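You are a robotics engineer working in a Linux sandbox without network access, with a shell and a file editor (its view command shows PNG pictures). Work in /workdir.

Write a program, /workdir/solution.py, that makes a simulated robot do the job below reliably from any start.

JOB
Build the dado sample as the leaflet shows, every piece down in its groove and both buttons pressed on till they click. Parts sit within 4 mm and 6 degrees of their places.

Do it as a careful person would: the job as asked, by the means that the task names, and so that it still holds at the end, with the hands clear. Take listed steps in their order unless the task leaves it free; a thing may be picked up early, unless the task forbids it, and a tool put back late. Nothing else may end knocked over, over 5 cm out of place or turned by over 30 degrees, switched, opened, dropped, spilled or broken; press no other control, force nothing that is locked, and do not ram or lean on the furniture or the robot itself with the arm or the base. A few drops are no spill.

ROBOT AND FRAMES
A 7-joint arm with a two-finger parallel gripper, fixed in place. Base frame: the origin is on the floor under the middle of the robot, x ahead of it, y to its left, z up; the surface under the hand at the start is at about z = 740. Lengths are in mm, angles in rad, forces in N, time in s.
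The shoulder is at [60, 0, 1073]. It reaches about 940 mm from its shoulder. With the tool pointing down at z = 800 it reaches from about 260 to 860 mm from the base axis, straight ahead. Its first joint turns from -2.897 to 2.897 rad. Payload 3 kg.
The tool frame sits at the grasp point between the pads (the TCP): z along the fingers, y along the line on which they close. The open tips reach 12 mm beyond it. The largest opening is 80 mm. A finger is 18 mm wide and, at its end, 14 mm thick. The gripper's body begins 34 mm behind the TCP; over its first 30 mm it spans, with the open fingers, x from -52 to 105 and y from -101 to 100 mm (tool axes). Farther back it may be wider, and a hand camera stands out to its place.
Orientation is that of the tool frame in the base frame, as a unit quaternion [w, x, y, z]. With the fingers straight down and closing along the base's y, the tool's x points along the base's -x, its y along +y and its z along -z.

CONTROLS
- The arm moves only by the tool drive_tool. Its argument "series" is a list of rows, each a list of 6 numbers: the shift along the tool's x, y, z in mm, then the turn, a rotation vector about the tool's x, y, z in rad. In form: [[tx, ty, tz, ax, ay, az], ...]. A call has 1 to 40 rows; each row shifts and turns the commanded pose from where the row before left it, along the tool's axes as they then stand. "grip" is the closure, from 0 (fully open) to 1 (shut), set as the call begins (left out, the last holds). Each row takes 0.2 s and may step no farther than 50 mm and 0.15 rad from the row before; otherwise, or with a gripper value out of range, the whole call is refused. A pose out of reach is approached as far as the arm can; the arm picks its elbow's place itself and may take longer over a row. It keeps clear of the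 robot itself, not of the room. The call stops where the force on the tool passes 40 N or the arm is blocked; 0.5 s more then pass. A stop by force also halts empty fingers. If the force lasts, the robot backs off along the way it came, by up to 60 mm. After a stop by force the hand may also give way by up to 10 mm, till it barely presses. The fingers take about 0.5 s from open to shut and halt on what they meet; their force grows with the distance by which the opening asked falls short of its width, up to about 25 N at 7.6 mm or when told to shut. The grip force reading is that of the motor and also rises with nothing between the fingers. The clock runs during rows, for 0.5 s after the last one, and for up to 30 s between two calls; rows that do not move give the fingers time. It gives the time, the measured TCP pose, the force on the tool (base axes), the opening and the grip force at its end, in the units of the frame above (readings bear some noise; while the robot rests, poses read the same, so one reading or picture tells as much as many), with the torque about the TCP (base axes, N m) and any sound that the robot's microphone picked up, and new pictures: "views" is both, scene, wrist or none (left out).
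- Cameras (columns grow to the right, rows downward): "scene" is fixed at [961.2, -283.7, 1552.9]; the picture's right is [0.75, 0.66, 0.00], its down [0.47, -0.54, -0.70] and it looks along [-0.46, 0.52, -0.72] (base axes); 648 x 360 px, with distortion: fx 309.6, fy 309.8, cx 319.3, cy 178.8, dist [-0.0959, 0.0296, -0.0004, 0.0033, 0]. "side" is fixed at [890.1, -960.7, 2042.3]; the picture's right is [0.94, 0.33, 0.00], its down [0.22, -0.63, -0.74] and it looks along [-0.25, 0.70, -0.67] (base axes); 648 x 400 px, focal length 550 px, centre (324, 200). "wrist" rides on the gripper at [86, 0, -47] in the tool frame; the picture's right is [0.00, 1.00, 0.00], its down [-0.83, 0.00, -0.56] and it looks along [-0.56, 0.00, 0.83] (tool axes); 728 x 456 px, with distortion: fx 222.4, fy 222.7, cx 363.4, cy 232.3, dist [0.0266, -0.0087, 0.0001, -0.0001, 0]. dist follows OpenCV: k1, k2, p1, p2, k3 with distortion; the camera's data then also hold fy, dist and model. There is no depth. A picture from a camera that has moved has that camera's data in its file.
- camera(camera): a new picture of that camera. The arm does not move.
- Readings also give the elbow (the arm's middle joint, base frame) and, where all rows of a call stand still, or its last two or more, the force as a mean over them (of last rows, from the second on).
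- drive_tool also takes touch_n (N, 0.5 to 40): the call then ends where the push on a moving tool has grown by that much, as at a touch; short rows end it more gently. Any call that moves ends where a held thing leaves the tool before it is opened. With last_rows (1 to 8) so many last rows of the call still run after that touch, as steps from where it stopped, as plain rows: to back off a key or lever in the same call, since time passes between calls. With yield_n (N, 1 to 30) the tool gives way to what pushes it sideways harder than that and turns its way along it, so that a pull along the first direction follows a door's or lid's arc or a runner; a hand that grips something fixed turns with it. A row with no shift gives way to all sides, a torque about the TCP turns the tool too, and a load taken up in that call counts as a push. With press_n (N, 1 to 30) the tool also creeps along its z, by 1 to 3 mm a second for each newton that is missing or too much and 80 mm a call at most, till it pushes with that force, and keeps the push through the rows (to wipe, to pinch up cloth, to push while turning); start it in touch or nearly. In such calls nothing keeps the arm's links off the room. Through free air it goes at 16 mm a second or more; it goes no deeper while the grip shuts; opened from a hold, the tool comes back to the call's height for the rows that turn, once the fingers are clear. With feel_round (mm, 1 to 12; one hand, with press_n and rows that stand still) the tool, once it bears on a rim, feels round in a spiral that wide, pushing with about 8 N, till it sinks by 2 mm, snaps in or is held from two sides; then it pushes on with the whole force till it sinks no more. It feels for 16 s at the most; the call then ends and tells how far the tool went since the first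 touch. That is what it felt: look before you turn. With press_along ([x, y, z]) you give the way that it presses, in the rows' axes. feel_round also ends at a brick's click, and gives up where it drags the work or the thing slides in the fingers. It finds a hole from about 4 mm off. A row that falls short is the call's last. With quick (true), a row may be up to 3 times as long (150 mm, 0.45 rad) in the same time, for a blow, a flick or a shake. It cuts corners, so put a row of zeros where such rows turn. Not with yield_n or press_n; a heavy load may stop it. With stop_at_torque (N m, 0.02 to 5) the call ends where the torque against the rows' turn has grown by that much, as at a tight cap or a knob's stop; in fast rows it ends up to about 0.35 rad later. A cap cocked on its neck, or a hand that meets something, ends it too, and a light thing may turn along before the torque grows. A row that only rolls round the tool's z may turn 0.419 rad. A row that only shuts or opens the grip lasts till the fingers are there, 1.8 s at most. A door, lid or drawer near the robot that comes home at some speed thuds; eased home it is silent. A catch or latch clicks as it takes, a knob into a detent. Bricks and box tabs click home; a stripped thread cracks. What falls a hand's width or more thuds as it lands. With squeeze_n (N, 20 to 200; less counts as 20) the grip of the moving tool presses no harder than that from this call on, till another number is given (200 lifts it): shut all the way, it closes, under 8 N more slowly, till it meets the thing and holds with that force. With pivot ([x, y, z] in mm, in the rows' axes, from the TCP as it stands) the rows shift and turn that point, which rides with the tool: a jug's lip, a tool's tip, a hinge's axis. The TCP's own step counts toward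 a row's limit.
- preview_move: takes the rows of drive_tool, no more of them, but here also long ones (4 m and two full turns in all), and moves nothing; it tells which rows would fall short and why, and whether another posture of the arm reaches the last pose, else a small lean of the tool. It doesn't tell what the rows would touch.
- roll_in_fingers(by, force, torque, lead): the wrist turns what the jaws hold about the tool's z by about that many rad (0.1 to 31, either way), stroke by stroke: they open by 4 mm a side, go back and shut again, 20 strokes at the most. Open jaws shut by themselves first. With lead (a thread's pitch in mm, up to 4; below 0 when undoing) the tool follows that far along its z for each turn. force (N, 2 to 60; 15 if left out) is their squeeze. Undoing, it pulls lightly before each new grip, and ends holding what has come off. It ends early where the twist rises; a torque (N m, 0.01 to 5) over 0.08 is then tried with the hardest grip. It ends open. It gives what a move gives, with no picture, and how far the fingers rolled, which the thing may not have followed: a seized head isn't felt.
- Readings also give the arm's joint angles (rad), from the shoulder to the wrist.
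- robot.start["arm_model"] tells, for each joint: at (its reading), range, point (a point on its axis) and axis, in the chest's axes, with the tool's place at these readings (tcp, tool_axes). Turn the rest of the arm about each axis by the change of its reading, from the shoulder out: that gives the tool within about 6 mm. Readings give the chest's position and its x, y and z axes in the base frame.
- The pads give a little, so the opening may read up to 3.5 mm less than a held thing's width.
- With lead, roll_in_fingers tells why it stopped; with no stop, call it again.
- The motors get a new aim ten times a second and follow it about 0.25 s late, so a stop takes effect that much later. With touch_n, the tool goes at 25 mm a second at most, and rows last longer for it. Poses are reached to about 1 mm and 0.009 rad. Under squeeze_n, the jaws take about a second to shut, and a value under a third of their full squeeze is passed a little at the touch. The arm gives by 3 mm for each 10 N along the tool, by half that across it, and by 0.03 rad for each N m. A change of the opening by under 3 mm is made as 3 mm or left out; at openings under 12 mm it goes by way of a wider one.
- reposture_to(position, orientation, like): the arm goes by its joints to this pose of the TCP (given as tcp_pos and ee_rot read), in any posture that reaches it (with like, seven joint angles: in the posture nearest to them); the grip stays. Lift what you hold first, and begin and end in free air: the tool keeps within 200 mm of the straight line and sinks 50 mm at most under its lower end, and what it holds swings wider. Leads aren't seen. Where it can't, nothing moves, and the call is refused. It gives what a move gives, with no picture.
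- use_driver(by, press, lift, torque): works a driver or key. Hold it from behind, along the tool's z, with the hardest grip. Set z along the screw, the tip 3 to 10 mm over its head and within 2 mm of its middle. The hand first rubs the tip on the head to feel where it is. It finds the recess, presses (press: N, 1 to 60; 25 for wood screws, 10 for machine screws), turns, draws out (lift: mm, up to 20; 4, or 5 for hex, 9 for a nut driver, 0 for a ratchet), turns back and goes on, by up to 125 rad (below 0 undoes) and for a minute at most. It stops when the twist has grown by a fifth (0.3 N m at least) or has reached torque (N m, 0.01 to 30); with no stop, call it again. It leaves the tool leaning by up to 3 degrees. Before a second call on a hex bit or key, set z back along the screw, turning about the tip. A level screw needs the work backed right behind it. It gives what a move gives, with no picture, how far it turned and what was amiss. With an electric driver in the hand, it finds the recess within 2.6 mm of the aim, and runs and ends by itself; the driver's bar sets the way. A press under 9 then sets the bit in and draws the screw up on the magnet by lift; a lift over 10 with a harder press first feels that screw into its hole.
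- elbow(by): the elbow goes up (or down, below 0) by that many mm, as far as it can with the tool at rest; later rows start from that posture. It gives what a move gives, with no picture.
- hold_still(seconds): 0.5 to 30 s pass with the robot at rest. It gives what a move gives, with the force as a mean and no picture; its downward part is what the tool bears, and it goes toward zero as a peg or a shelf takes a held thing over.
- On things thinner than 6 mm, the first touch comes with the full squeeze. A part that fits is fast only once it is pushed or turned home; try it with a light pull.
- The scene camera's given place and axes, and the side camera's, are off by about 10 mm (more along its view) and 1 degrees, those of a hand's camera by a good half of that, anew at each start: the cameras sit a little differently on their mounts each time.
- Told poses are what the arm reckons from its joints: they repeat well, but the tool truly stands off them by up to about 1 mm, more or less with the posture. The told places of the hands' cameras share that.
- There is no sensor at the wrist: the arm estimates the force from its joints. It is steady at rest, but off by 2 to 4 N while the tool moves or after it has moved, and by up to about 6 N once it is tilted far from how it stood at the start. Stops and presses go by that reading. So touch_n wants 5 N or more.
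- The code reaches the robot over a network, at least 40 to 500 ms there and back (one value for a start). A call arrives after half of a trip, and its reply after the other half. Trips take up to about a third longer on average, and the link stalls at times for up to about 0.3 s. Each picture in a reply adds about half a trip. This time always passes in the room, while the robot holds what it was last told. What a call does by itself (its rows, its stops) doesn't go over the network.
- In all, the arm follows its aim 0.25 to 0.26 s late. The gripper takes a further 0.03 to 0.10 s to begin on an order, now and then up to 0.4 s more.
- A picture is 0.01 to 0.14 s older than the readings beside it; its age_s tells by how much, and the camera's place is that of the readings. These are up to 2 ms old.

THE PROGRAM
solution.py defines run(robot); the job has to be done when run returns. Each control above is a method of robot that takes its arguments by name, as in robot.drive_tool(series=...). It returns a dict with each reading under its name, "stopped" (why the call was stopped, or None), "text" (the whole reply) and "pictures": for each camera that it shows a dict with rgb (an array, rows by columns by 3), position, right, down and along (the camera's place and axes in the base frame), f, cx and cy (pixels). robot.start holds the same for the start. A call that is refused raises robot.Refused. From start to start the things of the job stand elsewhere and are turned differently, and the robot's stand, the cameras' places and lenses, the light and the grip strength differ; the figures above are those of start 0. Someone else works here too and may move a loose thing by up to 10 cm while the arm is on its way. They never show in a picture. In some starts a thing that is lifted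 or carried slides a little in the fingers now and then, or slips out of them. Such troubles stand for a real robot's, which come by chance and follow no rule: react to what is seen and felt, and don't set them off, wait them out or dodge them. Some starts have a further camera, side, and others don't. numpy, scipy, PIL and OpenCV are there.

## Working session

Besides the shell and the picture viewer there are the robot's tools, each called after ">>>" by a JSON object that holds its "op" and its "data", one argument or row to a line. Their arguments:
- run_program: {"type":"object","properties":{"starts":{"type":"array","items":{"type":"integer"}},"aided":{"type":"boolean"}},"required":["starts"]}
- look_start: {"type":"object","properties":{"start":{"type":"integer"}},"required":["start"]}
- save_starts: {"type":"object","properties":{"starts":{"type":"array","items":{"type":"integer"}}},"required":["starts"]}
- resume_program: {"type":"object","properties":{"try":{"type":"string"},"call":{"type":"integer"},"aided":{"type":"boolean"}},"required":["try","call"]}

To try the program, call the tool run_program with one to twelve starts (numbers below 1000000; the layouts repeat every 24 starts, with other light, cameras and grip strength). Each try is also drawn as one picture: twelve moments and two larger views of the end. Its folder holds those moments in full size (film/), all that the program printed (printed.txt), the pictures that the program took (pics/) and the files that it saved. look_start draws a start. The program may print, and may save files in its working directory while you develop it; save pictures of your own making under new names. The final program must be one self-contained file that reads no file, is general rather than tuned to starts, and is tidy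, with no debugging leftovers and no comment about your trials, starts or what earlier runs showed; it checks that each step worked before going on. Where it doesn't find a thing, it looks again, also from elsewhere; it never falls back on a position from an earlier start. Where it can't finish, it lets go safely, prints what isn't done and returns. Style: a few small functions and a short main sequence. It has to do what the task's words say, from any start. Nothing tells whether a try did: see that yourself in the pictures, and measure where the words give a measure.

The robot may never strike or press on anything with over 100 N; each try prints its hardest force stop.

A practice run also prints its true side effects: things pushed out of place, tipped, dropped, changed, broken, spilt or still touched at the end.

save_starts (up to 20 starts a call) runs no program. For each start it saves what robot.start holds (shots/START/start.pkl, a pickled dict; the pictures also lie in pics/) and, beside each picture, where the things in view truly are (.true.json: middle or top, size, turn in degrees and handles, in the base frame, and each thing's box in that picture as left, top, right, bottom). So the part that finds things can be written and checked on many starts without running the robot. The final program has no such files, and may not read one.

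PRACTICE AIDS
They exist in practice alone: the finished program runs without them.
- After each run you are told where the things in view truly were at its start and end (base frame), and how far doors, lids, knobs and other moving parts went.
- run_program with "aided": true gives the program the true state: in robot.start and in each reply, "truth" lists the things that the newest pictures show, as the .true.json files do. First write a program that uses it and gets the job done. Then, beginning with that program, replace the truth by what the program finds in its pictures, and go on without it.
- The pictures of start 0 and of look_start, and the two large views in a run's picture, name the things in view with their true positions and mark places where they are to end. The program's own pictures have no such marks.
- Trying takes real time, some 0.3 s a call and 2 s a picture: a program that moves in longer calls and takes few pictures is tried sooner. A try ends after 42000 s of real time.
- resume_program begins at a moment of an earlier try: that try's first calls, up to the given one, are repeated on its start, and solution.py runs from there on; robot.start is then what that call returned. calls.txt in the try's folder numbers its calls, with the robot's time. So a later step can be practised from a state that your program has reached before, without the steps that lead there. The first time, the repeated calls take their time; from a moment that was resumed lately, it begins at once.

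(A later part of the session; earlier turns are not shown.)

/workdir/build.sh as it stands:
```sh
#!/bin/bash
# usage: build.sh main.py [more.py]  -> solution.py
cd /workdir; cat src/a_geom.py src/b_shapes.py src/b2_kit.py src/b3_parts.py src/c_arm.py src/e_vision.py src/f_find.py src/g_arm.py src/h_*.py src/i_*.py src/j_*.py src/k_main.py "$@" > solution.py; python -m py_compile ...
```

```bash
cd /workdir && cat src/g_arm.py && cat tmain.py devlog.py && ./build.sh devlog.py tmain.py && python -m pyflakes solution.py 2>&1 | head; rm -rf src_ctx13 && cp -r src src_ctx13
```

```text
def paced(poses, stride):
    """Some of the closely spaced poses, so that a move starts and ends gently, and a pause."""
    n = int(len(poses) / stride) + 1
    t = np.arange(1, n + 1) / n
    return [poses[int(k)] for k in np.ceil((3 - 2 * t) * t * t * len(poses) - 1e-9) - 1] + [poses[-1]]


def stepped(a, b, pitch):
    """Evenly spaced joint angles from a (left out) to b."""
    return np.linspace(a, b, int(np.ceil(np.abs(b - a).max() / pitch)) + 1)[1:]


class Arm:
    """The robot with what has been learnt of it: where its camera sits and how far its readings are off."""

    def __init__(self, robot):
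        self.robot, self.reply, self.joints = robot, robot.start, Kinematics(robot.start)
        self.drift, self.mount, self.clicks = np.eye(4), np.eye(4), 0
        self.camera = inv(self.told) @ camera_pose(robot.start["pictures"]["wrist"])

    @property
    def told(self):
        w, x, y, z = self.reply["ee_rot"]
        return frame(self.reply["tcp_pos"], Rotation.from_quat([x, y, z, w]).as_matrix())

    @property
    def pose(self):
        return self.drift @ self.told

    @property
    def opening(self):
        return self.reply["gripper_width"]

    def drive(self, aims, **options):
        """Leads the tool through these poses. False if it was stopped or fell short."""
        poses = [self.pose]
        for aim in aims:
            poses += between(poses[-1], aim, 48, 8.3)
        steps = [inv(a) @ b for a, b in zip(poses, poses[1:])]
        for k in range(0, len(steps), 40):
            rows = [[*step[:3, 3].tolist(), *rotvec(step).tolist()] for step in steps[k:k + 40]]
            self.reply = self.robot.drive_tool(series=rows, **options)
            self.clicks += any(sound in str(self.reply.get("heard")) for sound in ("snap", "click"))
            if self.reply["stopped"] or apart(self.pose, poses[k + len(rows)])[0] > 15:
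                return False
        return True

    def follow(self, legs, stride=7, **options):
        return self.drive([pose for leg in legs for pose in paced(leg, stride)], **options)

    def rise(self, by):
        return self.follow([between(self.pose, shifted(self.pose, by * Z))])

    def grip(self, opening):
        self.drive([self.pose], grip=float(np.clip(1 - opening / 80, 0, 1)))

    def settle(self, goal, points=((0, 0, 0),), within=0.25):
        """Brings points that ride with the tool to their places. The joints stick, so each try comes from a little above."""
        for k in range(12):
            misses = apply(goal, points) - apply(self.pose, points)
            miss = misses.mean(0)
            askew = k < 6 and (apart(self.pose, goal)[1] > 0.35 or np.abs(misses - miss)[:, :2].max() > 1.5 * within)
            if np.abs(miss * (1, 1, 0.4)).max() < within and not askew:
                return
            aim = goal if askew else shifted(self.pose, miss)
            if not self.drive([shifted(aim, 2.5 * Z), aim, aim], touch_n=10):
                return

    def picture(self):
        """A picture from the hand. Its place is taken from the tool's, with which the camera's told place doesn't quite agree."""
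        self.reply = {**self.reply, **self.robot.camera(camera="wrist")}
        data = self.reply["pictures"]["wrist"]
        tool = frame(self.reply["tcp_pos"], (camera_pose(data) @ inv(self.camera))[:3, :3])
        picture = Picture(data, tool, self.opening)
        picture.pose = tool @ self.camera @ self.mount
        return picture

    def looking(self, target, lean, bearing, distance):
        """The tool's pose that points the camera at a target, leaning from straight down towards a bearing."""
        view = turned(Z, bearing) @ turned(Y, -lean) @ frame(rot=np.c_[Y, X, -Z])
        return frame(target) @ view @ frame((0, 0, -distance)) @ inv(self.camera)

    def crossing(self, goal, obstacles, load):
        """Postures from over the tool to over the goal, on the lowest way that keeps arm and load well clear."""
        joints, body = self.joints, Boxes.join([hand_boxes(self.opening), load])

        def clear(q):
            hand = body.at(joints.chain(q)[0])
            return min(hand.gap(ROBOT_FOOT), Boxes.join([hand, joints.links(q)]).gap(obstacles)) > 20
        ends, ways = [np.array(self.reply["joint angles"]), None], []
        for height in np.arange(min(self.pose[2, 3], goal[2, 3]), TABLE_Z + 560, 20):
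            higher = [joints.posture(shifted(T, max(0, height - T[2, 3]) * Z)) for T in (self.pose, goal)]
            ends = [new if np.isfinite(joints.strain(new)) else old for old, new in zip(ends, higher)]
            if all(q is not None and clear(q) for q in ends):
                ways += [(height + 1500 * lift, np.array(ends) - lift * np.eye(7)[1], ends) for lift in (0, 0.15, 0.3, 0.5)]
                ways.sort(key=lambda way: way[0])
            while ways and (ways[0][0] <= height or height >= TABLE_Z + 540):
                _, lifted, (first, last) = ways.pop(0)
                knots = [first, *lifted, last]
                if all(clear(q) for a, b in zip(knots, knots[1:]) for q in stepped(a, b, 0.06)):
                    return [first] + [q for a, b in zip(knots, knots[1:]) for q in stepped(a, b, 0.8)]
        return None

    def travel(self, goal, hazards, load=NOTHING):
        """Goes up, across and straight down to the goal, clear of the widest hazards that leave a way. False if it can't."""
        way = next(filter(None, (self.crossing(goal, obstacles, load) for obstacles in hazards)), None)
        risen = way is not None and self.rise(self.joints.chain(way[0])[0][2, 3] - self.pose[2, 3])
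        if way is None or self.reply["stopped"]:
            return False
        for q in way[int(risen):]:
            T = self.joints.chain(q)[0]
            x, y, z, w = Rotation.from_matrix(T[:3, :3]).as_quat().tolist()
            try:
                self.reply = self.robot.reposture_to(position=T[:3, 3].tolist(), orientation=[w, x, y, z], like=q.tolist())
            except self.robot.Refused as refusal:
                print("REFUSED", refusal, q, self.reply["joint angles"])  # DEV
                return False
            if self.reply["stopped"]:
                return False
        return self.follow([between(self.pose, goal)])


class Spy:
    def __init__(self, robot):
        self.robot, self.start, self.Refused, self.n = robot, robot.start, robot.Refused, 0

    def __getattr__(self, name):
        def call(**k):
            self.n += 1
            r = getattr(self.robot, name)(**k)
            if name != 'camera':
                rows = np.array(k.get('series', [[0] * 6]))
                CALLS.append('%d %.1f %s %d %s %s q %s at %s F %s w %.1f %s' % (
                    self.n, r['t'], name[:5], len(rows), np.round(rows.sum(0)[:3], 1), {a: b for a, b in k.items() if a in ('touch_n', 'grip', 'press_n')},
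                    ' '.join('%.2f' % a for a in r['joint angles']), r['tcp_pos'], r['ft_force'], r['gripper_width'], (r['stopped'] or '')[:70]))
                if r['stopped'] and 'touch_n' not in k and len(STOPS) < 4:
                    STOPS.append(self.n)
                    self.robot.camera(camera='scene')
                    self.n += 1
                r.pop('stops so far', 0)
                if {a for a in r if 'in row' not in a} - KEYS:
                    CALLS.append('   keys %s' % {a: r[a] for a in set(r) - KEYS if a not in ('pictures', 'text') and KEYS})
                    KEYS.update(set(r) - {'sound', 'sounds', 'heard'})
            return r
        return call


CALLS, STOPS, KEYS = [], [], set()


real_run = run


def run(robot):
    try:
        if 'begin' not in globals():
            return real_run(Spy(robot))
        builder = begin(Spy(robot))
        for step in STEPS[sum(p.seated for p in builder.bench.parts):]:
            builder.fit(*step)
        print('RESULT done')
    finally:
        SAVE()
        open('calls.log', 'w').write('\n'.join(CALLS))


import pickle, time
np.set_printoptions(suppress=True, precision=1, linewidth=250)
import builtins, io
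RECORD, T0, TEXT = [], time.time(), io.StringIO()


def print(*a, **k):
    builtins.print(*a, file=TEXT)
    if 'file' not in k:
        builtins.print(*a)


def delta(A, B):
    e = inv(A) @ B
    return '[%.1f %.1f %.1f|%.0f %.0f %.0f]' % (*e[:3, 3], *rotvec(e) * 1000)


def where(b, kind, T):
    T = inv(b.bench.kit) @ T
    return '@(%.0f,%.0f,%.0f) tilt %.0f yaw %.0f' % (*apply(T, kind.shape.middle), np.degrees(np.arccos(np.clip(T[2, 2], -1, 1))), bearing_of(T[:3, 0]))


def plan_words(b, part, m):
    a, c, o = part.pose @ m.like @ m.hold.tool, m.place @ m.hold.tool, b.bench.boxes(part)
    la, lc = (np.degrees(np.arccos(np.clip(-T[2, 2], -1, 1))) * np.sign(T[2, 0] + 1e-3) for T in (a, c))
    return 'lean %.0f/%.0f gap %.1f/%.1f at %s w%.0f' % (la, lc, room_for(a, m.hold.width, o)[1], room_for(c, m.hold.width, o)[1], m.hold.tool[:3, 3].round(), m.hold.width) + (
        '' if m.last else ' VIA') + ' ' + where(b, part.kind, m.place) + (' BLOCKED by ' + ','.join(p.kind.name[:4] for p in m.blockers) if m.blockers else '')


def snapshot(b):
    return dict(kit=b.bench.kit, base=b.bench.base, board=b.bench.board_colour, parts=[(p.kind.name, p.pose, p.seated) for p in b.bench.parts], mount=b.arm.mount,
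                drift=b.arm.drift, grasp=b.grasp, held=b.bench.parts.index(b.held) if b.held else None, q=b.arm.reply['joint angles'], t=b.arm.reply["t"], n=getattr(b.arm.robot, "n", 0))


def LOG(b, tag, picture, part, *words):
    for p in [] if picture is None else picture if isinstance(picture, list) else [picture]:
        d = {k: v for k, v in p.__dict__.items() if k not in ('smooth', 'blockers', 'rgb')}
        d['blockers'] = (p.blockers.c, p.blockers.R, p.blockers.h)
        d['png'] = cv2.imencode('.png', p.rgb)[1].tobytes()
        RECORD.append(dict(tag=tag, picture=d, part=b.bench.parts.index(part) if part else None, **snapshot(b)))
    print('%4.0f %4.0f' % (time.time() - T0, b.arm.reply['t']), '#%d' % (len(RECORD) - 1) if picture is not None else '  ', tag, part.kind.name[:5] if part else '', *words, file=TEXT)


def SAVE():
    pickle.dump(RECORD, open('rec.pkl', 'wb'))
    open('log.txt', 'w').write(TEXT.getvalue())
python3.13: No module named pyflakes
```

>>> {"op": "run_program", "data": {
  "starts": [12,15,17,26,27,29,32,34,46,47,35,40]
}}

```text
start 12: the program ran to its end; ended at 1916 s after 1352 calls; force stops 0; side effects: none; picture: runs/032_start12/film.png
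truly, at the start (base frame, mm): beadboard middle [357.0, 378.0, 813.0], turned -45.0 degrees; beadboard middle [400.0, 421.0, 813.0], turned -45.0 degrees; beadboard middle [442.0, 463.0, 813.0], turned -45.0 degrees; beadboard middle [484.0, 505.0, 813.0], turned -45.0 degrees; fluted post middle [199.0, 606.0, 755.0], turned 62.0 degrees; plinth block middle [415.0, 559.0, 783.0], turned 127.0 degrees; beadboard middle [732.0, 3.0, 813.0], turned -45.0 degrees; beadboard middle [774.0, 46.0, 813.0], turned -45.0 degrees; beadboard middle [817.0, 88.0, 813.0], turned -45.0 degrees; beadboard middle [859.0, 131.0, 813.0], turned -45.0 degrees; fluted post middle [899.0, 72.0, 841.0], turned -35.0 degrees; plinth block middle [753.0, 107.0, 783.0], turned -26.0 degrees; skirting board middle [621.0, 267.0, 776.0], turned -45.0 degrees; shoe moulding middle [590.0, 236.0, 761.0], turned -45.0 degrees; grooved top rail middle [556.0, 202.0, 766.0], turned -45.0 degrees; chair rail middle [514.0, 160.0, 761.0], turned -45.0 degrees
truly, at the end (base frame, mm): beadboard middle [648.0, 371.0, 831.0], turned -45.0 degrees; beadboard middle [623.0, 396.0, 831.0], turned -45.0 degrees; beadboard middle [776.0, 243.0, 831.0], turned -45.0 degrees; beadboard middle [597.0, 422.0, 831.0], turned -45.0 degrees; fluted post middle [576.0, 442.0, 849.0], turned -45.0 degrees; plinth block middle [557.0, 423.0, 803.0], turned 135.0 degrees; beadboard middle [724.0, 295.0, 831.0], turned -45.0 degrees; beadboard middle [698.0, 320.0, 831.0], turned -45.0 degrees; beadboard middle [749.0, 269.0, 831.0], turned -45.0 degrees; beadboard middle [673.0, 346.0, 831.0], turned -45.0 degrees; fluted post middle [796.0, 222.0, 849.0], turned -45.0 degrees; plinth block middle [777.0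, 202.0, 803.0], turned 135.0 degrees; skirting board middle [675.0, 320.0, 796.0], turned -45.0 degrees; shoe moulding middle [662.0, 309.0, 786.0], turned -45.0 degrees; grooved top rail middle [687.0, 331.0, 896.0], turned -45.0 degrees; chair rail middle [683.0, 329.0, 919.0], turned -45.0 degrees
Trying again: the beadboard doesn't go in
Trying again: the beadboard doesn't come up
Trying again: the beadboard doesn't go in
The sample is built and both buttons have clicked.

start 15: the program ran to its end; ended at 1971 s after 1258 calls; force stops 0; side effects: none; picture: runs/032_start15/film.png
truly, at the start (base frame, mm): beadboard middle [286.0, 520.0, 813.0], turned -45.0 degrees; beadboard middle [329.0, 562.0, 813.0], turned -45.0 degrees; beadboard middle [371.0, 604.0, 813.0], turned -45.0 degrees; beadboard middle [414.0, 647.0, 813.0], turned -45.0 degrees; fluted post middle [213.0, 701.0, 829.0], turned -108.0 degrees; plinth block middle [497.0, 660.0, 783.0], turned 170.0 degrees; beadboard middle [661.0, 145.0, 813.0], turned -45.0 degrees; beadboard middle [704.0, 187.0, 813.0], turned -45.0 degrees; beadboard middle [746.0, 230.0, 813.0], turned -45.0 degrees; beadboard middle [788.0, 272.0, 813.0], turned -45.0 degrees; fluted post middle [891.0, 100.0, 829.0], turned 33.0 degrees; plinth block middle [941.0, 163.0, 771.0], turned -4.0 degrees; skirting board middle [550.0, 409.0, 776.0], turned -45.0 degrees; shoe moulding middle [519.0, 377.0, 761.0], turned -45.0 degrees; grooved top rail middle [485.0, 344.0, 766.0], turned -45.0 degrees; chair rail middle [443.0, 302.0, 761.0], turned -45.0 degrees
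truly, at the end (base frame, mm): beadboard middle [576.0, 513.0, 831.0], turned -45.0 degrees; beadboard middle [551.0, 538.0, 831.0], turned -45.0 degrees; beadboard middle [703.0, 385.0, 831.0], turned -45.0 degrees; beadboard middle [526.0, 563.0, 831.0], turned -45.0 degrees; fluted post middle [505.0, 584.0, 849.0], turned 135.0 degrees; plinth block middle [486.0, 565.0, 803.0], turned 135.0 degrees; beadboard middle [627.0, 463.0, 831.0], turned -45.0 degrees; beadboard middle [678.0, 412.0, 831.0], turned -45.0 degrees; beadboard middle [652.0, 437.0, 831.0], turned -45.0 degrees; beadboard middle [601.0, 488.0, 831.0], turned -45.0 degrees; fluted post middle [726.0, 364.0, 849.0], turned -44.0 degrees; plinth block middle [706.0, 344.0, 803.0], turned 135.0 degrees; skirting board middle [604.0, 462.0, 796.0], turned -45.0 degrees; shoe moulding middle [592.0, 449.0, 786.0], turned -45.0 degrees; grooved top rail middle [614.0, 474.0, 896.0], turned -45.0 degrees; chair rail middle [612.0, 470.0, 919.0], turned -45.0 degrees
Trying again: the beadboard doesn't come up
Trying again: the held thing left the tool; the commanded pose is now the measured one
The sample is built and both buttons have clicked.

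start 17: the program ran to its end; ended at 1887 s after 1310 calls; force stops 3, the hardest at 42 N; side effects: none; picture: runs/032_start17/film.png
truly, at the start (base frame, mm): beadboard middle [570.0, 115.0, 813.0], turned -90.0 degrees; beadboard middle [630.0, 115.0, 813.0], turned -90.0 degrees; beadboard middle [690.0, 115.0, 813.0], turned -90.0 degrees; beadboard middle [750.0, 115.0, 813.0], turned -90.0 degrees; fluted post middle [642.0, 248.0, 841.0], turned 37.0 degrees; plinth block middle [787.0, 265.0, 783.0], turned -103.0 degrees; beadboard middle [570.0, -415.0, 813.0], turned -90.0 degrees; beadboard middle [630.0, -415.0, 813.0], turned -90.0 degrees; beadboard middle [690.0, -415.0, 813.0], turned -90.0 degrees; beadboard middle [750.0, -415.0, 813.0], turned -90.0 degrees; fluted post middle [563.0, -702.0, 758.0], turned 18.0 degrees; plinth block middle [523.0, -526.0, 783.0], turned 139.0 degrees; skirting board middle [678.0, -150.0, 776.0], turned -90.0 degrees; shoe moulding middle [634.0, -150.0, 761.0], turned -90.0 degrees; grooved top rail middle [586.0, -150.0, 766.0], turned -90.0 degrees; chair rail middle [527.0, -150.0, 761.0], turned -90.0 degrees
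truly, at the end (base frame, mm): beadboard middle [772.0, -95.0, 831.0], turned -89.0 degrees; beadboard middle [771.0, -60.0, 831.0], turned -89.0 degrees; beadboard middle [773.0, -202.0, 831.0], turned -89.0 degrees; beadboard middle [771.0, -24.0, 831.0], turned -89.0 degrees; fluted post middle [771.0, 6.0, 849.0], turned 90.0 degrees; plinth block middle [744.0, 5.0, 803.0], turned -90.0 degrees; beadboard middle [774.0, -238.0, 831.0], turned -90.0 degrees; beadboard middle [773.0, -167.0, 831.0], turned -90.0 degrees; beadboard middle [774.0, -276.0, 831.0], turned -90.0 degrees; beadboard middle [772.0, -131.0, 831.0], turned -90.0 degrees; fluted post middle [775.0, -306.0, 849.0], turned 91.0 degrees; plinth block middle [747.0, -307.0, 803.0], turned 91.0 degrees; skirting board middle [756.0, -151.0, 796.0], turned -89.0 degrees; shoe moulding middle [739.0, -152.0, 786.0], turned -89.0 degrees; grooved top rail middle [772.0, -150.0, 896.0], turned -89.0 degrees; chair rail middle [768.0, -150.0, 919.0], turned -89.0 degrees
Trying again: the plinth block doesn't go in
The sample is built and both buttons have clicked.

start 26: the program ran to its end; ended at 1604 s after 1106 calls; force stops 0; side effects: none; picture: runs/032_start26/film.png
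truly, at the start (base frame, mm): beadboard middle [216.0, 449.0, 813.0], turned -45.0 degrees; beadboard middle [258.0, 491.0, 813.0], turned -45.0 degrees; beadboard middle [301.0, 534.0, 813.0], turned -45.0 degrees; beadboard middle [343.0, 576.0, 813.0], turned -45.0 degrees; fluted post middle [291.0, 727.0, 841.0], turned 168.0 degrees; plinth block middle [150.0, 519.0, 783.0], turned -44.0 degrees; beadboard middle [590.0, 74.0, 813.0], turned -45.0 degrees; beadboard middle [633.0, 117.0, 813.0], turned -45.0 degrees; beadboard middle [675.0, 159.0, 813.0], turned -45.0 degrees; beadboard middle [718.0, 201.0, 813.0], turned -45.0 degrees; fluted post middle [871.0, 133.0, 841.0], turned -128.0 degrees; plinth block middle [655.0, -47.0, 783.0], turned 105.0 degrees; skirting board middle [479.0, 338.0, 776.0], turned -45.0 degrees; shoe moulding middle [448.0, 307.0, 761.0], turned -45.0 degrees; grooved top rail middle [414.0, 273.0, 766.0], turned -45.0 degrees; chair rail middle [373.0, 231.0, 761.0], turned -45.0 degrees
truly, at the end (base frame, mm): beadboard middle [506.0, 442.0, 831.0], turned -45.0 degrees; beadboard middle [481.0, 467.0, 831.0], turned -45.0 degrees; beadboard middle [607.0, 340.0, 831.0], turned -46.0 degrees; beadboard middle [455.0, 492.0, 831.0], turned -45.0 degrees; fluted post middle [434.0, 513.0, 849.0], turned 135.0 degrees; plinth block middle [415.0, 494.0, 803.0], turned -45.0 degrees; beadboard middle [581.0, 366.0, 831.0], turned -45.0 degrees; beadboard middle [556.0, 391.0, 831.0], turned -45.0 degrees; beadboard middle [633.0, 314.0, 831.0], turned -45.0 degrees; beadboard middle [531.0, 417.0, 831.0], turned -45.0 degrees; fluted post middle [655.0, 293.0, 849.0], turned 136.0 degrees; plinth block middle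 [636.0, 274.0, 803.0], turned -45.0 degrees; skirting board middle [534.0, 391.0, 796.0], turned -45.0 degrees; shoe moulding middle [522.0, 379.0, 786.0], turned -45.0 degrees; grooved top rail middle [545.0, 403.0, 896.0], turned -45.0 degrees; chair rail middle [541.0, 400.0, 919.0], turned -45.0 degrees
Trying again: the held thing left the tool; the commanded pose is now the measured one
Trying again: the beadboard doesn't come up
The sample is built and both buttons have clicked.

start 27: the program ran to its end; ended at 1739 s after 904 calls; force stops 0; side effects: none; picture: runs/032_start27/film.png
truly, at the start (base frame, mm): beadboard middle [216.0, 449.0, 813.0], turned -45.0 degrees; beadboard middle [258.0, 491.0, 813.0], turned -45.0 degrees; beadboard middle [301.0, 534.0, 813.0], turned -45.0 degrees; beadboard middle [343.0, 576.0, 813.0], turned -45.0 degrees; fluted post middle [151.0, 504.0, 841.0], turned 94.0 degrees; plinth block middle [402.0, 624.0, 783.0], turned -144.0 degrees; beadboard middle [590.0, 74.0, 813.0], turned -45.0 degrees; beadboard middle [633.0, 117.0, 813.0], turned -45.0 degrees; beadboard middle [675.0, 159.0, 813.0], turned -45.0 degrees; beadboard middle [718.0, 201.0, 813.0], turned -45.0 degrees; fluted post middle [791.0, 200.0, 841.0], turned 27.0 degrees; plinth block middle [584.0, 172.0, 783.0], turned 33.0 degrees; skirting board middle [479.0, 338.0, 776.0], turned -45.0 degrees; shoe moulding middle [448.0, 307.0, 761.0], turned -45.0 degrees; grooved top rail middle [414.0, 273.0, 766.0], turned -45.0 degrees; chair rail middle [373.0, 231.0, 761.0], turned -45.0 degrees
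truly, at the end (base frame, mm): beadboard middle [506.0, 442.0, 831.0], turned -45.0 degrees; beadboard middle [481.0, 467.0, 831.0], turned -45.0 degrees; beadboard middle [607.0, 340.0, 831.0], turned -44.0 degrees; beadboard middle [456.0, 492.0, 831.0], turned -45.0 degrees; fluted post middle [435.0, 513.0, 849.0], turned 135.0 degrees; plinth block middle [416.0, 494.0, 803.0], turned 135.0 degrees; beadboard middle [582.0, 366.0, 831.0], turned -46.0 degrees; beadboard middle [557.0, 391.0, 831.0], turned -45.0 degrees; beadboard middle [633.0, 314.0, 831.0], turned -45.0 degrees; beadboard middle [531.0, 417.0, 831.0], turned -45.0 degrees; fluted post middle [655.0, 293.0, 849.0], turned 135.0 degrees; plinth block middle [636.0, 273.0, 803.0], turned 135.0 degrees; skirting board middle [534.0, 391.0, 796.0], turned -45.0 degrees; shoe moulding middle [522.0, 379.0, 786.0], turned -45.0 degrees; grooved top rail middle [546.0, 402.0, 896.0], turned -45.0 degrees; chair rail middle [541.0, 399.0, 919.0], turned -45.0 degrees
The sample is built and both buttons have clicked.

start 29: the program ran to its end; ended at 1997 s after 1388 calls; force stops 0; side effects: none; picture: runs/032_start29/film.png
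truly, at the start (base frame, mm): beadboard middle [322.0, 484.0, 813.0], turned -45.0 degrees; beadboard middle [364.0, 527.0, 813.0], turned -45.0 degrees; beadboard middle [407.0, 569.0, 813.0], turned -45.0 degrees; beadboard middle [449.0, 612.0, 813.0], turned -45.0 degrees; fluted post middle [380.0, 619.0, 841.0], turned -38.0 degrees; plinth block middle [195.0, 628.0, 771.0], turned 73.0 degrees; beadboard middle [697.0, 109.0, 813.0], turned -45.0 degrees; beadboard middle [739.0, 152.0, 813.0], turned -45.0 degrees; beadboard middle [781.0, 194.0, 813.0], turned -45.0 degrees; beadboard middle [824.0, 237.0, 813.0], turned -45.0 degrees; fluted post middle [897.0, 90.0, 841.0], turned -146.0 degrees; plinth block middle [609.0, 54.0, 771.0], turned 7.0 degrees; skirting board middle [586.0, 373.0, 776.0], turned -45.0 degrees; shoe moulding middle [566.0, 319.0, 761.0], turned -43.0 degrees; grooved top rail middle [520.0, 308.0, 766.0], turned -45.0 degrees; chair rail middle [479.0, 266.0, 761.0], turned -45.0 degrees
truly, at the end (base frame, mm): beadboard middle [714.0, 375.0, 831.0], turned -45.0 degrees; beadboard middle [612.0, 477.0, 831.0], turned -45.0 degrees; beadboard middle [740.0, 349.0, 831.0], turned -45.0 degrees; beadboard middle [562.0, 528.0, 831.0], turned -45.0 degrees; fluted post middle [541.0, 549.0, 849.0], turned -45.0 degrees; plinth block middle [521.0, 529.0, 803.0], turned -45.0 degrees; beadboard middle [662.0, 427.0, 831.0], turned -45.0 degrees; beadboard middle [688.0, 401.0, 831.0], turned -46.0 degrees; beadboard middle [587.0, 502.0, 831.0], turned -45.0 degrees; beadboard middle [637.0, 452.0, 831.0], turned -45.0 degrees; fluted post middle [761.0, 328.0, 849.0], turned 135.0 degrees; plinth block middle [742.0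, 308.0, 803.0], turned -45.0 degrees; skirting board middle [639.0, 427.0, 796.0], turned -45.0 degrees; shoe moulding middle [627.0, 415.0, 786.0], turned -45.0 degrees; grooved top rail middle [651.0, 438.0, 896.0], turned -45.0 degrees; chair rail middle [647.0, 435.0, 919.0], turned -45.0 degrees
Trying again: the shoe moulding doesn't come up
Trying again: the skirting board doesn't come up
Trying again: stopped in row 5: the held thing left the tool; the commanded pose is now the measured one
Trying again: the beadboard doesn't come up
Trying again: the beadboard doesn't get down to its rest
The sample is built and both buttons have clicked.

start 32: the program ran to its end; ended at 2026 s after 1278 calls; force stops 2, the hardest at 85 N; side effects: none; picture: runs/032_start32/film.png
truly, at the start (base frame, mm): beadboard middle [428.0, 378.0, 813.0], turned -45.0 degrees; beadboard middle [470.0, 421.0, 813.0], turned -45.0 degrees; beadboard middle [513.0, 463.0, 813.0], turned -45.0 degrees; beadboard middle [555.0, 506.0, 813.0], turned -45.0 degrees; fluted post middle [344.0, 486.0, 841.0], turned 46.0 degrees; plinth block middle [396.0, 327.0, 783.0], turned 87.0 degrees; beadboard middle [803.0, 4.0, 813.0], turned -45.0 degrees; beadboard middle [845.0, 46.0, 813.0], turned -45.0 degrees; beadboard middle [887.0, 88.0, 813.0], turned -45.0 degrees; beadboard middle [930.0, 131.0, 813.0], turned -45.0 degrees; fluted post middle [959.0, -37.0, 841.0], turned 161.0 degrees; plinth block middle [762.0, 71.0, 783.0], turned -106.0 degrees; skirting board middle [692.0, 267.0, 776.0], turned -45.0 degrees; shoe moulding middle [660.0, 236.0, 761.0], turned -45.0 degrees; grooved top rail middle [626.0, 202.0, 766.0], turned -45.0 degrees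; chair rail middle [614.0, 129.0, 761.0], turned 134.0 degrees
truly, at the end (base frame, mm): beadboard middle [717.0, 372.0, 831.0], turned -45.0 degrees; beadboard middle [692.0, 397.0, 831.0], turned -45.0 degrees; beadboard middle [845.0, 244.0, 831.0], turned -45.0 degrees; beadboard middle [667.0, 422.0, 831.0], turned -45.0 degrees; fluted post middle [646.0, 443.0, 849.0], turned -45.0 degrees; plinth block middle [627.0, 423.0, 803.0], turned 135.0 degrees; beadboard middle [768.0, 321.0, 831.0], turned -45.0 degrees; beadboard middle [819.0, 270.0, 831.0], turned -45.0 degrees; beadboard middle [793.0, 296.0, 831.0], turned -46.0 degrees; beadboard middle [743.0, 346.0, 831.0], turned -45.0 degrees; fluted post middle [867.0, 222.0, 849.0], turned 135.0 degrees; plinth block middle [847.0, 203.0, 803.0], turned -45.0 degrees; skirting board middle [745.0, 322.0, 796.0], turned -45.0 degrees; shoe moulding middle [733.0, 308.0, 786.0], turned -45.0 degrees; grooved top rail middle [756.0, 333.0, 896.0], turned 135.0 degrees; chair rail middle [752.0, 330.0, 919.0], turned -45.0 degrees
Going on: there is no way to look at the button
Trying again: there is no way to look at the button
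Trying again: there is no way to look at the button
Trying again: there is no way to look at the button
Trying again: the beadboard has slid too far in the fingers
Trying again: stopped in row 8: the held thing left the tool; the commanded pose is now the measured one
Trying again: there is no way to look at the button
Trying again: there is no way to look at the button
Trying again: there is no way to look at the button
Trying again: there is no way to look at the button
Trying again: there is no way to look at the button
Trying again: there is no way to look at the button
Trying again: there is no way to look at the button
Trying again: there is no way to look at the button
Trying again: there is no way to look at the button
Giving up, as the button can't be fitted. Not fitted: button

start 34: the program ran to its end; ended at 1805 s after 1230 calls; force stops 0; side effects: none; picture: runs/032_start34/film.png
truly, at the start (base frame, mm): beadboard middle [145.0, 520.0, 813.0], turned -45.0 degrees; beadboard middle [188.0, 562.0, 813.0], turned -45.0 degrees; beadboard middle [230.0, 605.0, 813.0], turned -45.0 degrees; beadboard middle [272.0, 647.0, 813.0], turned -45.0 degrees; fluted post middle [168.0, 759.0, 841.0], turned 6.0 degrees; plinth block middle [54.0, 725.0, 748.0], turned 61.0 degrees; beadboard middle [520.0, 145.0, 813.0], turned -45.0 degrees; beadboard middle [562.0, 187.0, 813.0], turned -45.0 degrees; beadboard middle [605.0, 230.0, 813.0], turned -45.0 degrees; beadboard middle [647.0, 272.0, 813.0], turned -45.0 degrees; fluted post middle [576.0, 53.0, 841.0], turned -76.0 degrees; plinth block middle [724.0, 375.0, 748.0], turned 95.0 degrees; skirting board middle [409.0, 409.0, 776.0], turned -45.0 degrees; shoe moulding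 middle [378.0, 378.0, 761.0], turned -45.0 degrees; grooved top rail middle [344.0, 344.0, 766.0], turned -45.0 degrees; chair rail middle [235.0, 324.0, 758.0], turned -51.0 degrees
truly, at the end (base frame, mm): beadboard middle [435.0, 512.0, 831.0], turned -45.0 degrees; beadboard middle [410.0, 538.0, 831.0], turned -45.0 degrees; beadboard middle [536.0, 411.0, 831.0], turned -46.0 degrees; beadboard middle [385.0, 563.0, 831.0], turned -45.0 degrees; fluted post middle [364.0, 584.0, 849.0], turned -45.0 degrees; plinth block middle [565.0, 345.0, 803.0], turned -45.0 degrees; beadboard middle [511.0, 437.0, 831.0], turned -45.0 degrees; beadboard middle [485.0, 462.0, 831.0], turned -45.0 degrees; beadboard middle [563.0, 385.0, 831.0], turned -45.0 degrees; beadboard middle [460.0, 487.0, 831.0], turned -45.0 degrees; fluted post middle [584.0, 364.0, 849.0], turned 135.0 degrees; plinth block middle [344.0, 565.0, 803.0], turned 135.0 degrees; skirting board middle [463.0, 462.0, 796.0], turned -45.0 degrees; shoe moulding middle [451.0, 450.0, 786.0], turned -45.0 degrees; grooved top rail middle [473.0, 475.0, 896.0], turned 135.0 degrees; chair rail middle [470.0, 471.0, 919.0], turned -45.0 degrees
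Trying again: stopped in row 4: the held thing left the tool; the commanded pose is now the measured one
Trying again: the held thing left the tool; the commanded pose is now the measured one
Trying again: stopped in row 7: the held thing left the tool; the commanded pose is now the measured one
Trying again: the beadboard doesn't come up
The sample is built and both buttons have clicked.

start 46: the program ran to its end; ended at 647 s after 407 calls; force stops 0; side effects: none; picture: runs/032_start46/film.png
truly, at the start (base frame, mm): beadboard middle [357.0, 378.0, 813.0], turned -45.0 degrees; beadboard middle [400.0, 421.0, 813.0], turned -45.0 degrees; beadboard middle [442.0, 463.0, 813.0], turned -45.0 degrees; beadboard middle [484.0, 505.0, 813.0], turned -45.0 degrees; fluted post middle [245.0, 416.0, 841.0], turned -19.0 degrees; plinth block middle [272.0, 462.0, 783.0], turned 124.0 degrees; beadboard middle [732.0, 3.0, 813.0], turned -45.0 degrees; beadboard middle [774.0, 46.0, 813.0], turned -45.0 degrees; beadboard middle [817.0, 88.0, 813.0], turned -45.0 degrees; beadboard middle [859.0, 131.0, 813.0], turned -45.0 degrees; fluted post middle [808.0, 327.0, 829.0], turned -62.0 degrees; plinth block middle [883.0, -118.0, 771.0], turned 166.0 degrees; skirting board middle [621.0, 267.0, 776.0], turned -45.0 degrees; shoe moulding middle [590.0, 236.0, 761.0], turned -45.0 degrees; grooved top rail middle [556.0, 202.0, 766.0], turned -45.0 degrees; chair rail middle [514.0, 160.0, 761.0], turned -45.0 degrees
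truly, at the end (base frame, mm): beadboard middle [357.0, 378.0, 813.0], turned -45.0 degrees; beadboard middle [400.0, 421.0, 813.0], turned -45.0 degrees; beadboard middle [442.0, 463.0, 813.0], turned -45.0 degrees; beadboard middle [484.0, 505.0, 813.0], turned -45.0 degrees; fluted post middle [245.0, 416.0, 841.0], turned -19.0 degrees; plinth block middle [272.0, 462.0, 783.0], turned 124.0 degrees; beadboard middle [732.0, 3.0, 813.0], turned -45.0 degrees; beadboard middle [774.0, 46.0, 813.0], turned -45.0 degrees; beadboard middle [817.0, 88.0, 813.0], turned -45.0 degrees; beadboard middle [859.0, 131.0, 813.0], turned -45.0 degrees; fluted post middle [918.0, 270.0, 755.0], turned -136.0 degrees; plinth block middle [883.0, -118.0, 771.0], turned 166.0 degrees; skirting board middle [674.0, 321.0, 796.0], turned -45.0 degrees; shoe moulding middle [663.0, 308.0, 786.0], turned -45.0 degrees; grooved top rail middle [556.0, 202.0, 766.0], turned -45.0 degrees; chair rail middle [514.0, 160.0, 761.0], turned -45.0 degrees
Trying again: the shoe moulding doesn't sit in its place
Trying again: stopped in row 4: the held thing left the tool; the commanded pose is now the measured one
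Trying again: there is no way to take the post
Trying again: there is no way to take the post
Trying again: there is no way to take the post
Trying again: there is no way to take the post
Trying again: there is no way to take the post
Trying again: there is no way to take the post
Trying again: there is no way to take the post
Trying again: there is no way to take the post
Giving up, as the post can't be fitted. Not fitted: post, post, plinth block, plinth block, beadboard, beadboard, beadboard, beadboard, beadboard, beadboard, beadboard, beadboard, top rail, chair rail, button, button

start 47: the program ran to its end; ended at 1398 s after 832 calls; force stops 0; side effects: none; picture: runs/032_start47/film.png
truly, at the start (base frame, mm): beadboard middle [286.0, 449.0, 813.0], turned -45.0 degrees; beadboard middle [329.0, 491.0, 813.0], turned -45.0 degrees; beadboard middle [371.0, 534.0, 813.0], turned -45.0 degrees; beadboard middle [414.0, 576.0, 813.0], turned -45.0 degrees; fluted post middle [285.0, 640.0, 841.0], turned -111.0 degrees; plinth block middle [257.0, 493.0, 783.0], turned -30.0 degrees; beadboard middle [661.0, 74.0, 813.0], turned -45.0 degrees; beadboard middle [704.0, 117.0, 813.0], turned -45.0 degrees; beadboard middle [746.0, 159.0, 813.0], turned -45.0 degrees; beadboard middle [788.0, 201.0, 813.0], turned -45.0 degrees; fluted post middle [854.0, 249.0, 841.0], turned 32.0 degrees; plinth block middle [730.0, 18.0, 783.0], turned -176.0 degrees; skirting board middle [550.0, 338.0, 776.0], turned -45.0 degrees; shoe moulding middle [519.0, 307.0, 761.0], turned -45.0 degrees; grooved top rail middle [485.0, 273.0, 766.0], turned -45.0 degrees; chair rail middle [443.0, 231.0, 761.0], turned -45.0 degrees
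truly, at the end (base frame, mm): beadboard middle [551.0, 467.0, 831.0], turned -45.0 degrees; beadboard middle [626.0, 392.0, 831.0], turned -45.0 degrees; beadboard middle [678.0, 341.0, 831.0], turned -45.0 degrees; beadboard middle [526.0, 493.0, 831.0], turned -45.0 degrees; fluted post middle [505.0, 513.0, 849.0], turned 135.0 degrees; plinth block middle [486.0, 494.0, 803.0], turned 135.0 degrees; beadboard middle [652.0, 366.0, 831.0], turned -45.0 degrees; beadboard middle [601.0, 417.0, 831.0], turned -45.0 degrees; beadboard middle [704.0, 314.0, 831.0], turned -45.0 degrees; beadboard middle [576.0, 442.0, 831.0], turned -45.0 degrees; fluted post middle [726.0, 293.0, 849.0], turned -45.0 degrees; plinth block middle [707.0, 273.0, 803.0], turned 135.0 degrees; skirting board middle [604.0, 391.0, 796.0], turned -45.0 degrees; shoe moulding middle [592.0, 379.0, 786.0], turned -45.0 degrees; grooved top rail middle [615.0, 404.0, 896.0], turned -45.0 degrees; chair rail middle [612.0, 400.0, 919.0], turned -45.0 degrees
The sample is built and both buttons have clicked.

start 35: the program ran to its end; ended at 2385 s after 1431 calls; force stops 1, the hardest at 40 N; side effects: none; picture: runs/032_start35/film.png
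truly, at the start (base frame, mm): beadboard middle [286.0, 378.0, 813.0], turned -45.0 degrees; beadboard middle [329.0, 421.0, 813.0], turned -45.0 degrees; beadboard middle [371.0, 463.0, 813.0], turned -45.0 degrees; beadboard middle [414.0, 505.0, 813.0], turned -45.0 degrees; fluted post middle [103.0, 581.0, 758.0], turned -43.0 degrees; plinth block middle [163.0, 422.0, 783.0], turned -139.0 degrees; beadboard middle [661.0, 3.0, 813.0], turned -45.0 degrees; beadboard middle [704.0, 46.0, 813.0], turned -45.0 degrees; beadboard middle [746.0, 88.0, 813.0], turned -45.0 degrees; beadboard middle [788.0, 131.0, 813.0], turned -45.0 degrees; fluted post middle [963.0, 51.0, 829.0], turned 7.0 degrees; plinth block middle [760.0, 324.0, 771.0], turned 81.0 degrees; skirting board middle [550.0, 267.0, 776.0], turned -45.0 degrees; shoe moulding middle [519.0, 236.0, 761.0], turned -45.0 degrees; grooved top rail middle [485.0, 202.0, 766.0], turned -45.0 degrees; chair rail middle [391.0, 186.0, 761.0], turned 131.0 degrees
truly, at the end (base frame, mm): beadboard middle [576.0, 371.0, 831.0], turned -45.0 degrees; beadboard middle [551.0, 397.0, 831.0], turned -45.0 degrees; beadboard middle [678.0, 270.0, 831.0], turned -45.0 degrees; beadboard middle [526.0, 422.0, 831.0], turned -45.0 degrees; fluted post middle [505.0, 443.0, 849.0], turned 135.0 degrees; plinth block middle [706.0, 203.0, 803.0], turned -45.0 degrees; beadboard middle [601.0, 346.0, 831.0], turned -45.0 degrees; beadboard middle [705.0, 243.0, 831.0], turned -45.0 degrees; beadboard middle [652.0, 295.0, 831.0], turned -45.0 degrees; beadboard middle [627.0, 321.0, 831.0], turned -45.0 degrees; fluted post middle [725.0, 222.0, 849.0], turned 135.0 degrees; plinth block middle [486.0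, 423.0, 803.0], turned 135.0 degrees; skirting board middle [604.0, 321.0, 796.0], turned -45.0 degrees; shoe moulding middle [592.0, 308.0, 786.0], turned -45.0 degrees; grooved top rail middle [616.0, 332.0, 896.0], turned 135.0 degrees; chair rail middle [612.0, 328.0, 919.0], turned -45.0 degrees
Trying again: there is no way to take the button
Trying again: there is no way to take the button
Trying again: there is no way to take the button
Trying again: there is no way to take the button
Trying again: there is no way to take the button
Trying again: there is no way to take the button
Trying again: there is no way to take the button
Trying again: there is no way to take the button
Trying again: there is no way to take the button
Trying again: there is no way to take the button
Trying again: there is no way to take the button
Trying again: there is no way to take the button
Giving up, as the button can't be fitted. Not fitted: button

start 40: the program ran to its end; ended at 1507 s after 998 calls; force stops 0; side effects: none; picture: runs/032_start40/film.png
truly, at the start (base frame, mm): beadboard middle [216.0, 449.0, 813.0], turned -45.0 degrees; beadboard middle [258.0, 491.0, 813.0], turned -45.0 degrees; beadboard middle [301.0, 534.0, 813.0], turned -45.0 degrees; beadboard middle [343.0, 576.0, 813.0], turned -45.0 degrees; fluted post middle [307.0, 716.0, 841.0], turned 53.0 degrees; plinth block middle [141.0, 490.0, 783.0], turned 90.0 degrees; beadboard middle [590.0, 74.0, 813.0], turned -45.0 degrees; beadboard middle [633.0, 117.0, 813.0], turned -45.0 degrees; beadboard middle [675.0, 159.0, 813.0], turned -45.0 degrees; beadboard middle [718.0, 202.0, 813.0], turned -45.0 degrees; fluted post middle [873.0, 323.0, 758.0], turned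 -41.0 degrees; plinth block middle [764.0, 121.0, 783.0], turned -91.0 degrees; skirting board middle [479.0, 338.0, 776.0], turned -45.0 degrees; shoe moulding middle [448.0, 307.0, 761.0], turned -45.0 degrees; grooved top rail middle [414.0, 273.0, 766.0], turned -45.0 degrees; chair rail middle [373.0, 231.0, 761.0], turned -45.0 degrees
truly, at the end (base frame, mm): beadboard middle [507.0, 441.0, 831.0], turned -45.0 degrees; beadboard middle [482.0, 466.0, 831.0], turned -45.0 degrees; beadboard middle [607.0, 340.0, 831.0], turned -45.0 degrees; beadboard middle [456.0, 492.0, 831.0], turned -45.0 degrees; fluted post middle [434.0, 513.0, 849.0], turned 135.0 degrees; plinth block middle [415.0, 494.0, 803.0], turned -45.0 degrees; beadboard middle [582.0, 366.0, 831.0], turned -45.0 degrees; beadboard middle [557.0, 390.0, 831.0], turned -45.0 degrees; beadboard middle [634.0, 314.0, 831.0], turned -45.0 degrees; beadboard middle [532.0, 416.0, 831.0], turned -45.0 degrees; fluted post middle [655.0, 293.0, 849.0], turned 135.0 degrees; plinth block middle [636.0, 274.0, 803.0], turned -45.0 degrees; skirting board middle [534.0, 391.0, 796.0], turned -45.0 degrees; shoe moulding middle [522.0, 379.0, 786.0], turned -45.0 degrees; grooved top rail middle [546.0, 403.0, 896.0], turned 135.0 degrees; chair rail middle [541.0, 400.0, 919.0], turned -45.0 degrees
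The sample is built and both buttons have clicked.
```

```bash
cd /workdir; cut -c1-190 runs/032_start32/log.txt | head -40; grep -n "stopped\|force" runs/032_start32/calls.log | grep -v touch_n | cut -c1-260 | head
```

```text
  66   61    kit  7 0.36 [-2.6 -1.4 -10.1|-7 -2 -9] [10.1 -2.3 -1.1|0 1 0]
 118   61    stock leafl 1.2 @(-372,243,120) tilt 60 yaw 136
 125   61    stock skirt 3.1 @(-0,-92,24) tilt 0 yaw 0
 134   61    stock chair 2.7 @(43,-245,9) tilt 0 yaw 179
 251   61    stock top r 2.1 @(0,-184,14) tilt 0 yaw -0
 257   61    stock shoe  2.4 @(-0,-136,9) tilt 0 yaw 0
 285   61    stock post 3.1 @(404,-118,89) tilt 0 yaw -154
 310   61    stock post 2.4 @(-400,-183,89) tilt 0 yaw 91
 334   61    stock plint 2.8 @(-251,-259,31) tilt 0 yaw 133
 353   61    stock plint 2.6 @(188,-181,31) tilt 0 yaw 119
 375   61    stock butto 2.5 @(188,-110,9) tilt 0 yaw 108
 413   61    stock butto 1.3 @(255,286,92) tilt 131 yaw 163
 413   61 #6 survey 
Going on: there is no way to look at the button
Trying again: there is no way to look at the button
Trying again: there is no way to look at the button
Trying again: there is no way to look at the button
 434  102    plan shoe  lean 0/-0 gap 1.4/1.5 at [52.  0. 18.] w14 @(-0,-33,34) tilt 0 yaw 0
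 440  111 #7 hover shoe  0.53 0.33 [-0.1 -0.2 0.0|-0 0 -2]
 443  117    down shoe  [0.4 -0.4 0.3|0 2 -2] None 18.9
 445  118    grip shoe  [0.4 -0.4 0.2|0 2 -2] 13.0 30.0
 454  125 #8 held shoe  0.39 [0.0 0.1 -0.2|-0 1 -0] 0.45/0.44/0.39 0.39/0.35/0.32 0.38/0.31/0.30 2.1 [-0.7 -0.1 4.5|0 25 1] base 0.30 [0.1 0.0 0.0|0 0 -0] [0.1 0.2 0.0|-1 -2 -0]
 470  139 #9 held shoe  0.40 [0.0 0.1 0.0|-0 -2 0] 0.45/0.43/0.40 0.39/0.34/0.34 0.44/0.42/0.40 1.6 [-0.0 0.1 0.4|-0 1 -0] base 0.28 [0.0 -0.2 -0.0|0 0 -1] [0.0 0.4 0.0|-3 -2 -0]
 470  139    peck shoe  5 [0. 0.] [-0.1 0.2 7.7|3 1 1] -> [-0.1 0.1 3.9|1 2 1] 4.1 True
 475  141 #10 held shoe  0.38 [-0.0 0.0 -0.0|-0 -1 -0] 0.42/0.38/0.38 0.39/0.33/0.33 0.34/0.25/0.28 1.7 [-0.7 -0.1 3.3|0 45 1] base 0.29 [0.2 -0.3 -0.0|0 0 -1] [0.1 0.4 -0.0|-3 -2 0]
 488  154 #11 held shoe  0.39 [0.0 0.0 0.0|-0 -0 0] 0.44/0.39/0.39 0.41/0.36/0.36 0.35/0.28/0.33 1.6 [1.5 0.0 0.1|0 23 -0] base 0.29 [0.3 -0.2 -0.0|0 0 -1] [0.3 0.3 0.0|-3 -2 -0]
 488  154    peck shoe  5 [-0.7  0.1] [-0.8 0.2 7.6|3 3 1] -> [-0.8 -0.0 3.9|1 2 1] 4.2 True
 492  156 #12 held shoe  0.41 [-0.0 -0.0 -0.0|0 1 -0] 0.46/0.42/0.41 0.42/0.39/0.36 0.35/0.28/0.28 1.6 [-0.7 -0.1 4.0|0 33 1] base 0.27 [0.1 -0.2 -0.0|0 0 -1] [0.1 0.4 -0.1|-3 -2 -0]
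 504  167 #13 held shoe  0.39 [-0.1 0.0 0.0|0 -5 0] 0.44/0.40/0.39 0.38/0.29/0.33 0.46/0.36/0.40 1.8 [0.2 0.0 1.0|-0 18 -0] base 0.30 [0.2 -0.2 0.0|0 0 -1] [0.3 0.3 -0.1|-3 -2 1]
 504  167    peck shoe  5 [0.7 0.5] [0.6 0.6 7.2|3 2 1] -> [0.4 0.4 4.9|1 7 1] 5.8 True
 509  169 #14 held shoe  0.41 [0.1 -0.0 0.0|0 3 0] 0.47/0.40/0.41 0.41/0.35/0.34 0.41/0.36/0.34 1.9 [-0.1 0.0 1.4|-0 11 -0] base 0.29 [0.2 -0.4 -0.0|0 0 -1] [0.1 0.5 -0.0|-1 -3 0]
 518  175 #15 held shoe  0.31 [0.1 0.0 0.1|0 1 -1] 0.35/0.33/0.31 0.34/0.27/0.31 0.34/0.29/0.30 2.1 [-0.1 0.1 0.9|0 1 -0] base 0.26 [0.2 -0.2 0.0|0 0 -1] [0.2 0.3 -0.1|-1 -3 0]
 518  175    peck shoe  5 [-0.2 -1. ] [-0.0 -1.2 7.4|3 5 1] -> [-0.8 -0.8 0.5|3 4 1] 1.1 True
 531  186 #16 after shoe  0 0.58 [0.3 0.1 0.7|-0 -3 -3] 0.58 0.22 0.24 0.26 0.39 0.34 base 0.36 [0.2 0.1 -0.0|0 0 0]
 532  186    plan skirt lean 0/-0 gap 6.4/2.0 at [55.  0. 38.] w12 @(0,-16,44) tilt 0 yaw 0
 536  194 #17 hover skirt 0.47 0.54 [0.3 -0.1 -0.0|-0 -0 -1]
 539  200    down skirt [0.6 -0.5 -0.2|3 -2 1] None 31.9
 541  201    grip skirt [0.2 -0.2 -0.5|-2 2 -1] 11.5 29.8
 550  208 #18 held skirt 0.42 [-0.3 -0.1 0.3|0 -3 -1] 0.47/0.36/0.42 0.45/0.33/0.41 0.47/0.37/0.42 1.7 [-0.3 -0.0 0.6|0 -2 -1] base 0.25 [-0.2 -0.1 -0.0|0 0 0] [-0.3 0.3 0.2|-2 -3 1]
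 561  216 #19 held skirt 0.31 [0.1 0.0 0.0|-0 12 2] 0.33/0.30/0.31 0.28/0.14/0.27 0.38/0.20/0.35 2.6 [-3.5 -0.1 0.9|0 139 -2] base 0.23 [-0.1 -0.2 -0.0|0 0 0] [-0.1 0.3 0.3|-3 -3 -1]
588:669 1097.6 drive 1 [ 0. -0.  0.] {'grip': 1.0} q 0.60 0.37 0.01 2.15 0.00 0.63 0.79 at [527.8, 325.5, 867.3] F [-0.6, 0.1, -1.8] w 11.8 stopped in row 1: the force on the tool passed its limit at 85 N (the 
636:726 1176.3 drive 1 [0. 0. 0.] {'grip': 1.0} q 0.61 0.37 -0.00 2.15 0.02 0.62 0.80 at [528.2, 326.6, 866.4] F [-1.5, 0.1, 1.9] w 11.8 stopped in row 1: the force on the tool passed its limit at 40 N (the 
786:893 1457.8 drive 8 [  81.    -0.8 -160.8] {} q 1.05 0.01 0.07 2.22 -0.33 0.49 -2.53 at [327.1, 543.7, 1064.7] F [-0.3, -1.5, -0.7] w 0.0 stopped in row 8: the held thing left the tool; the commanded pose is 
787:   keys {'heard': 'thud', 'stopped in row 8': 'the held thing left the tool; the commanded pose is now the measured one'}
1040:   keys {'stopped in row 19': "the force on the tool changed by as much as was asked; the commanded pose now lies on the row's line, as far along as the tool got", 'heard': 'snap'}
```

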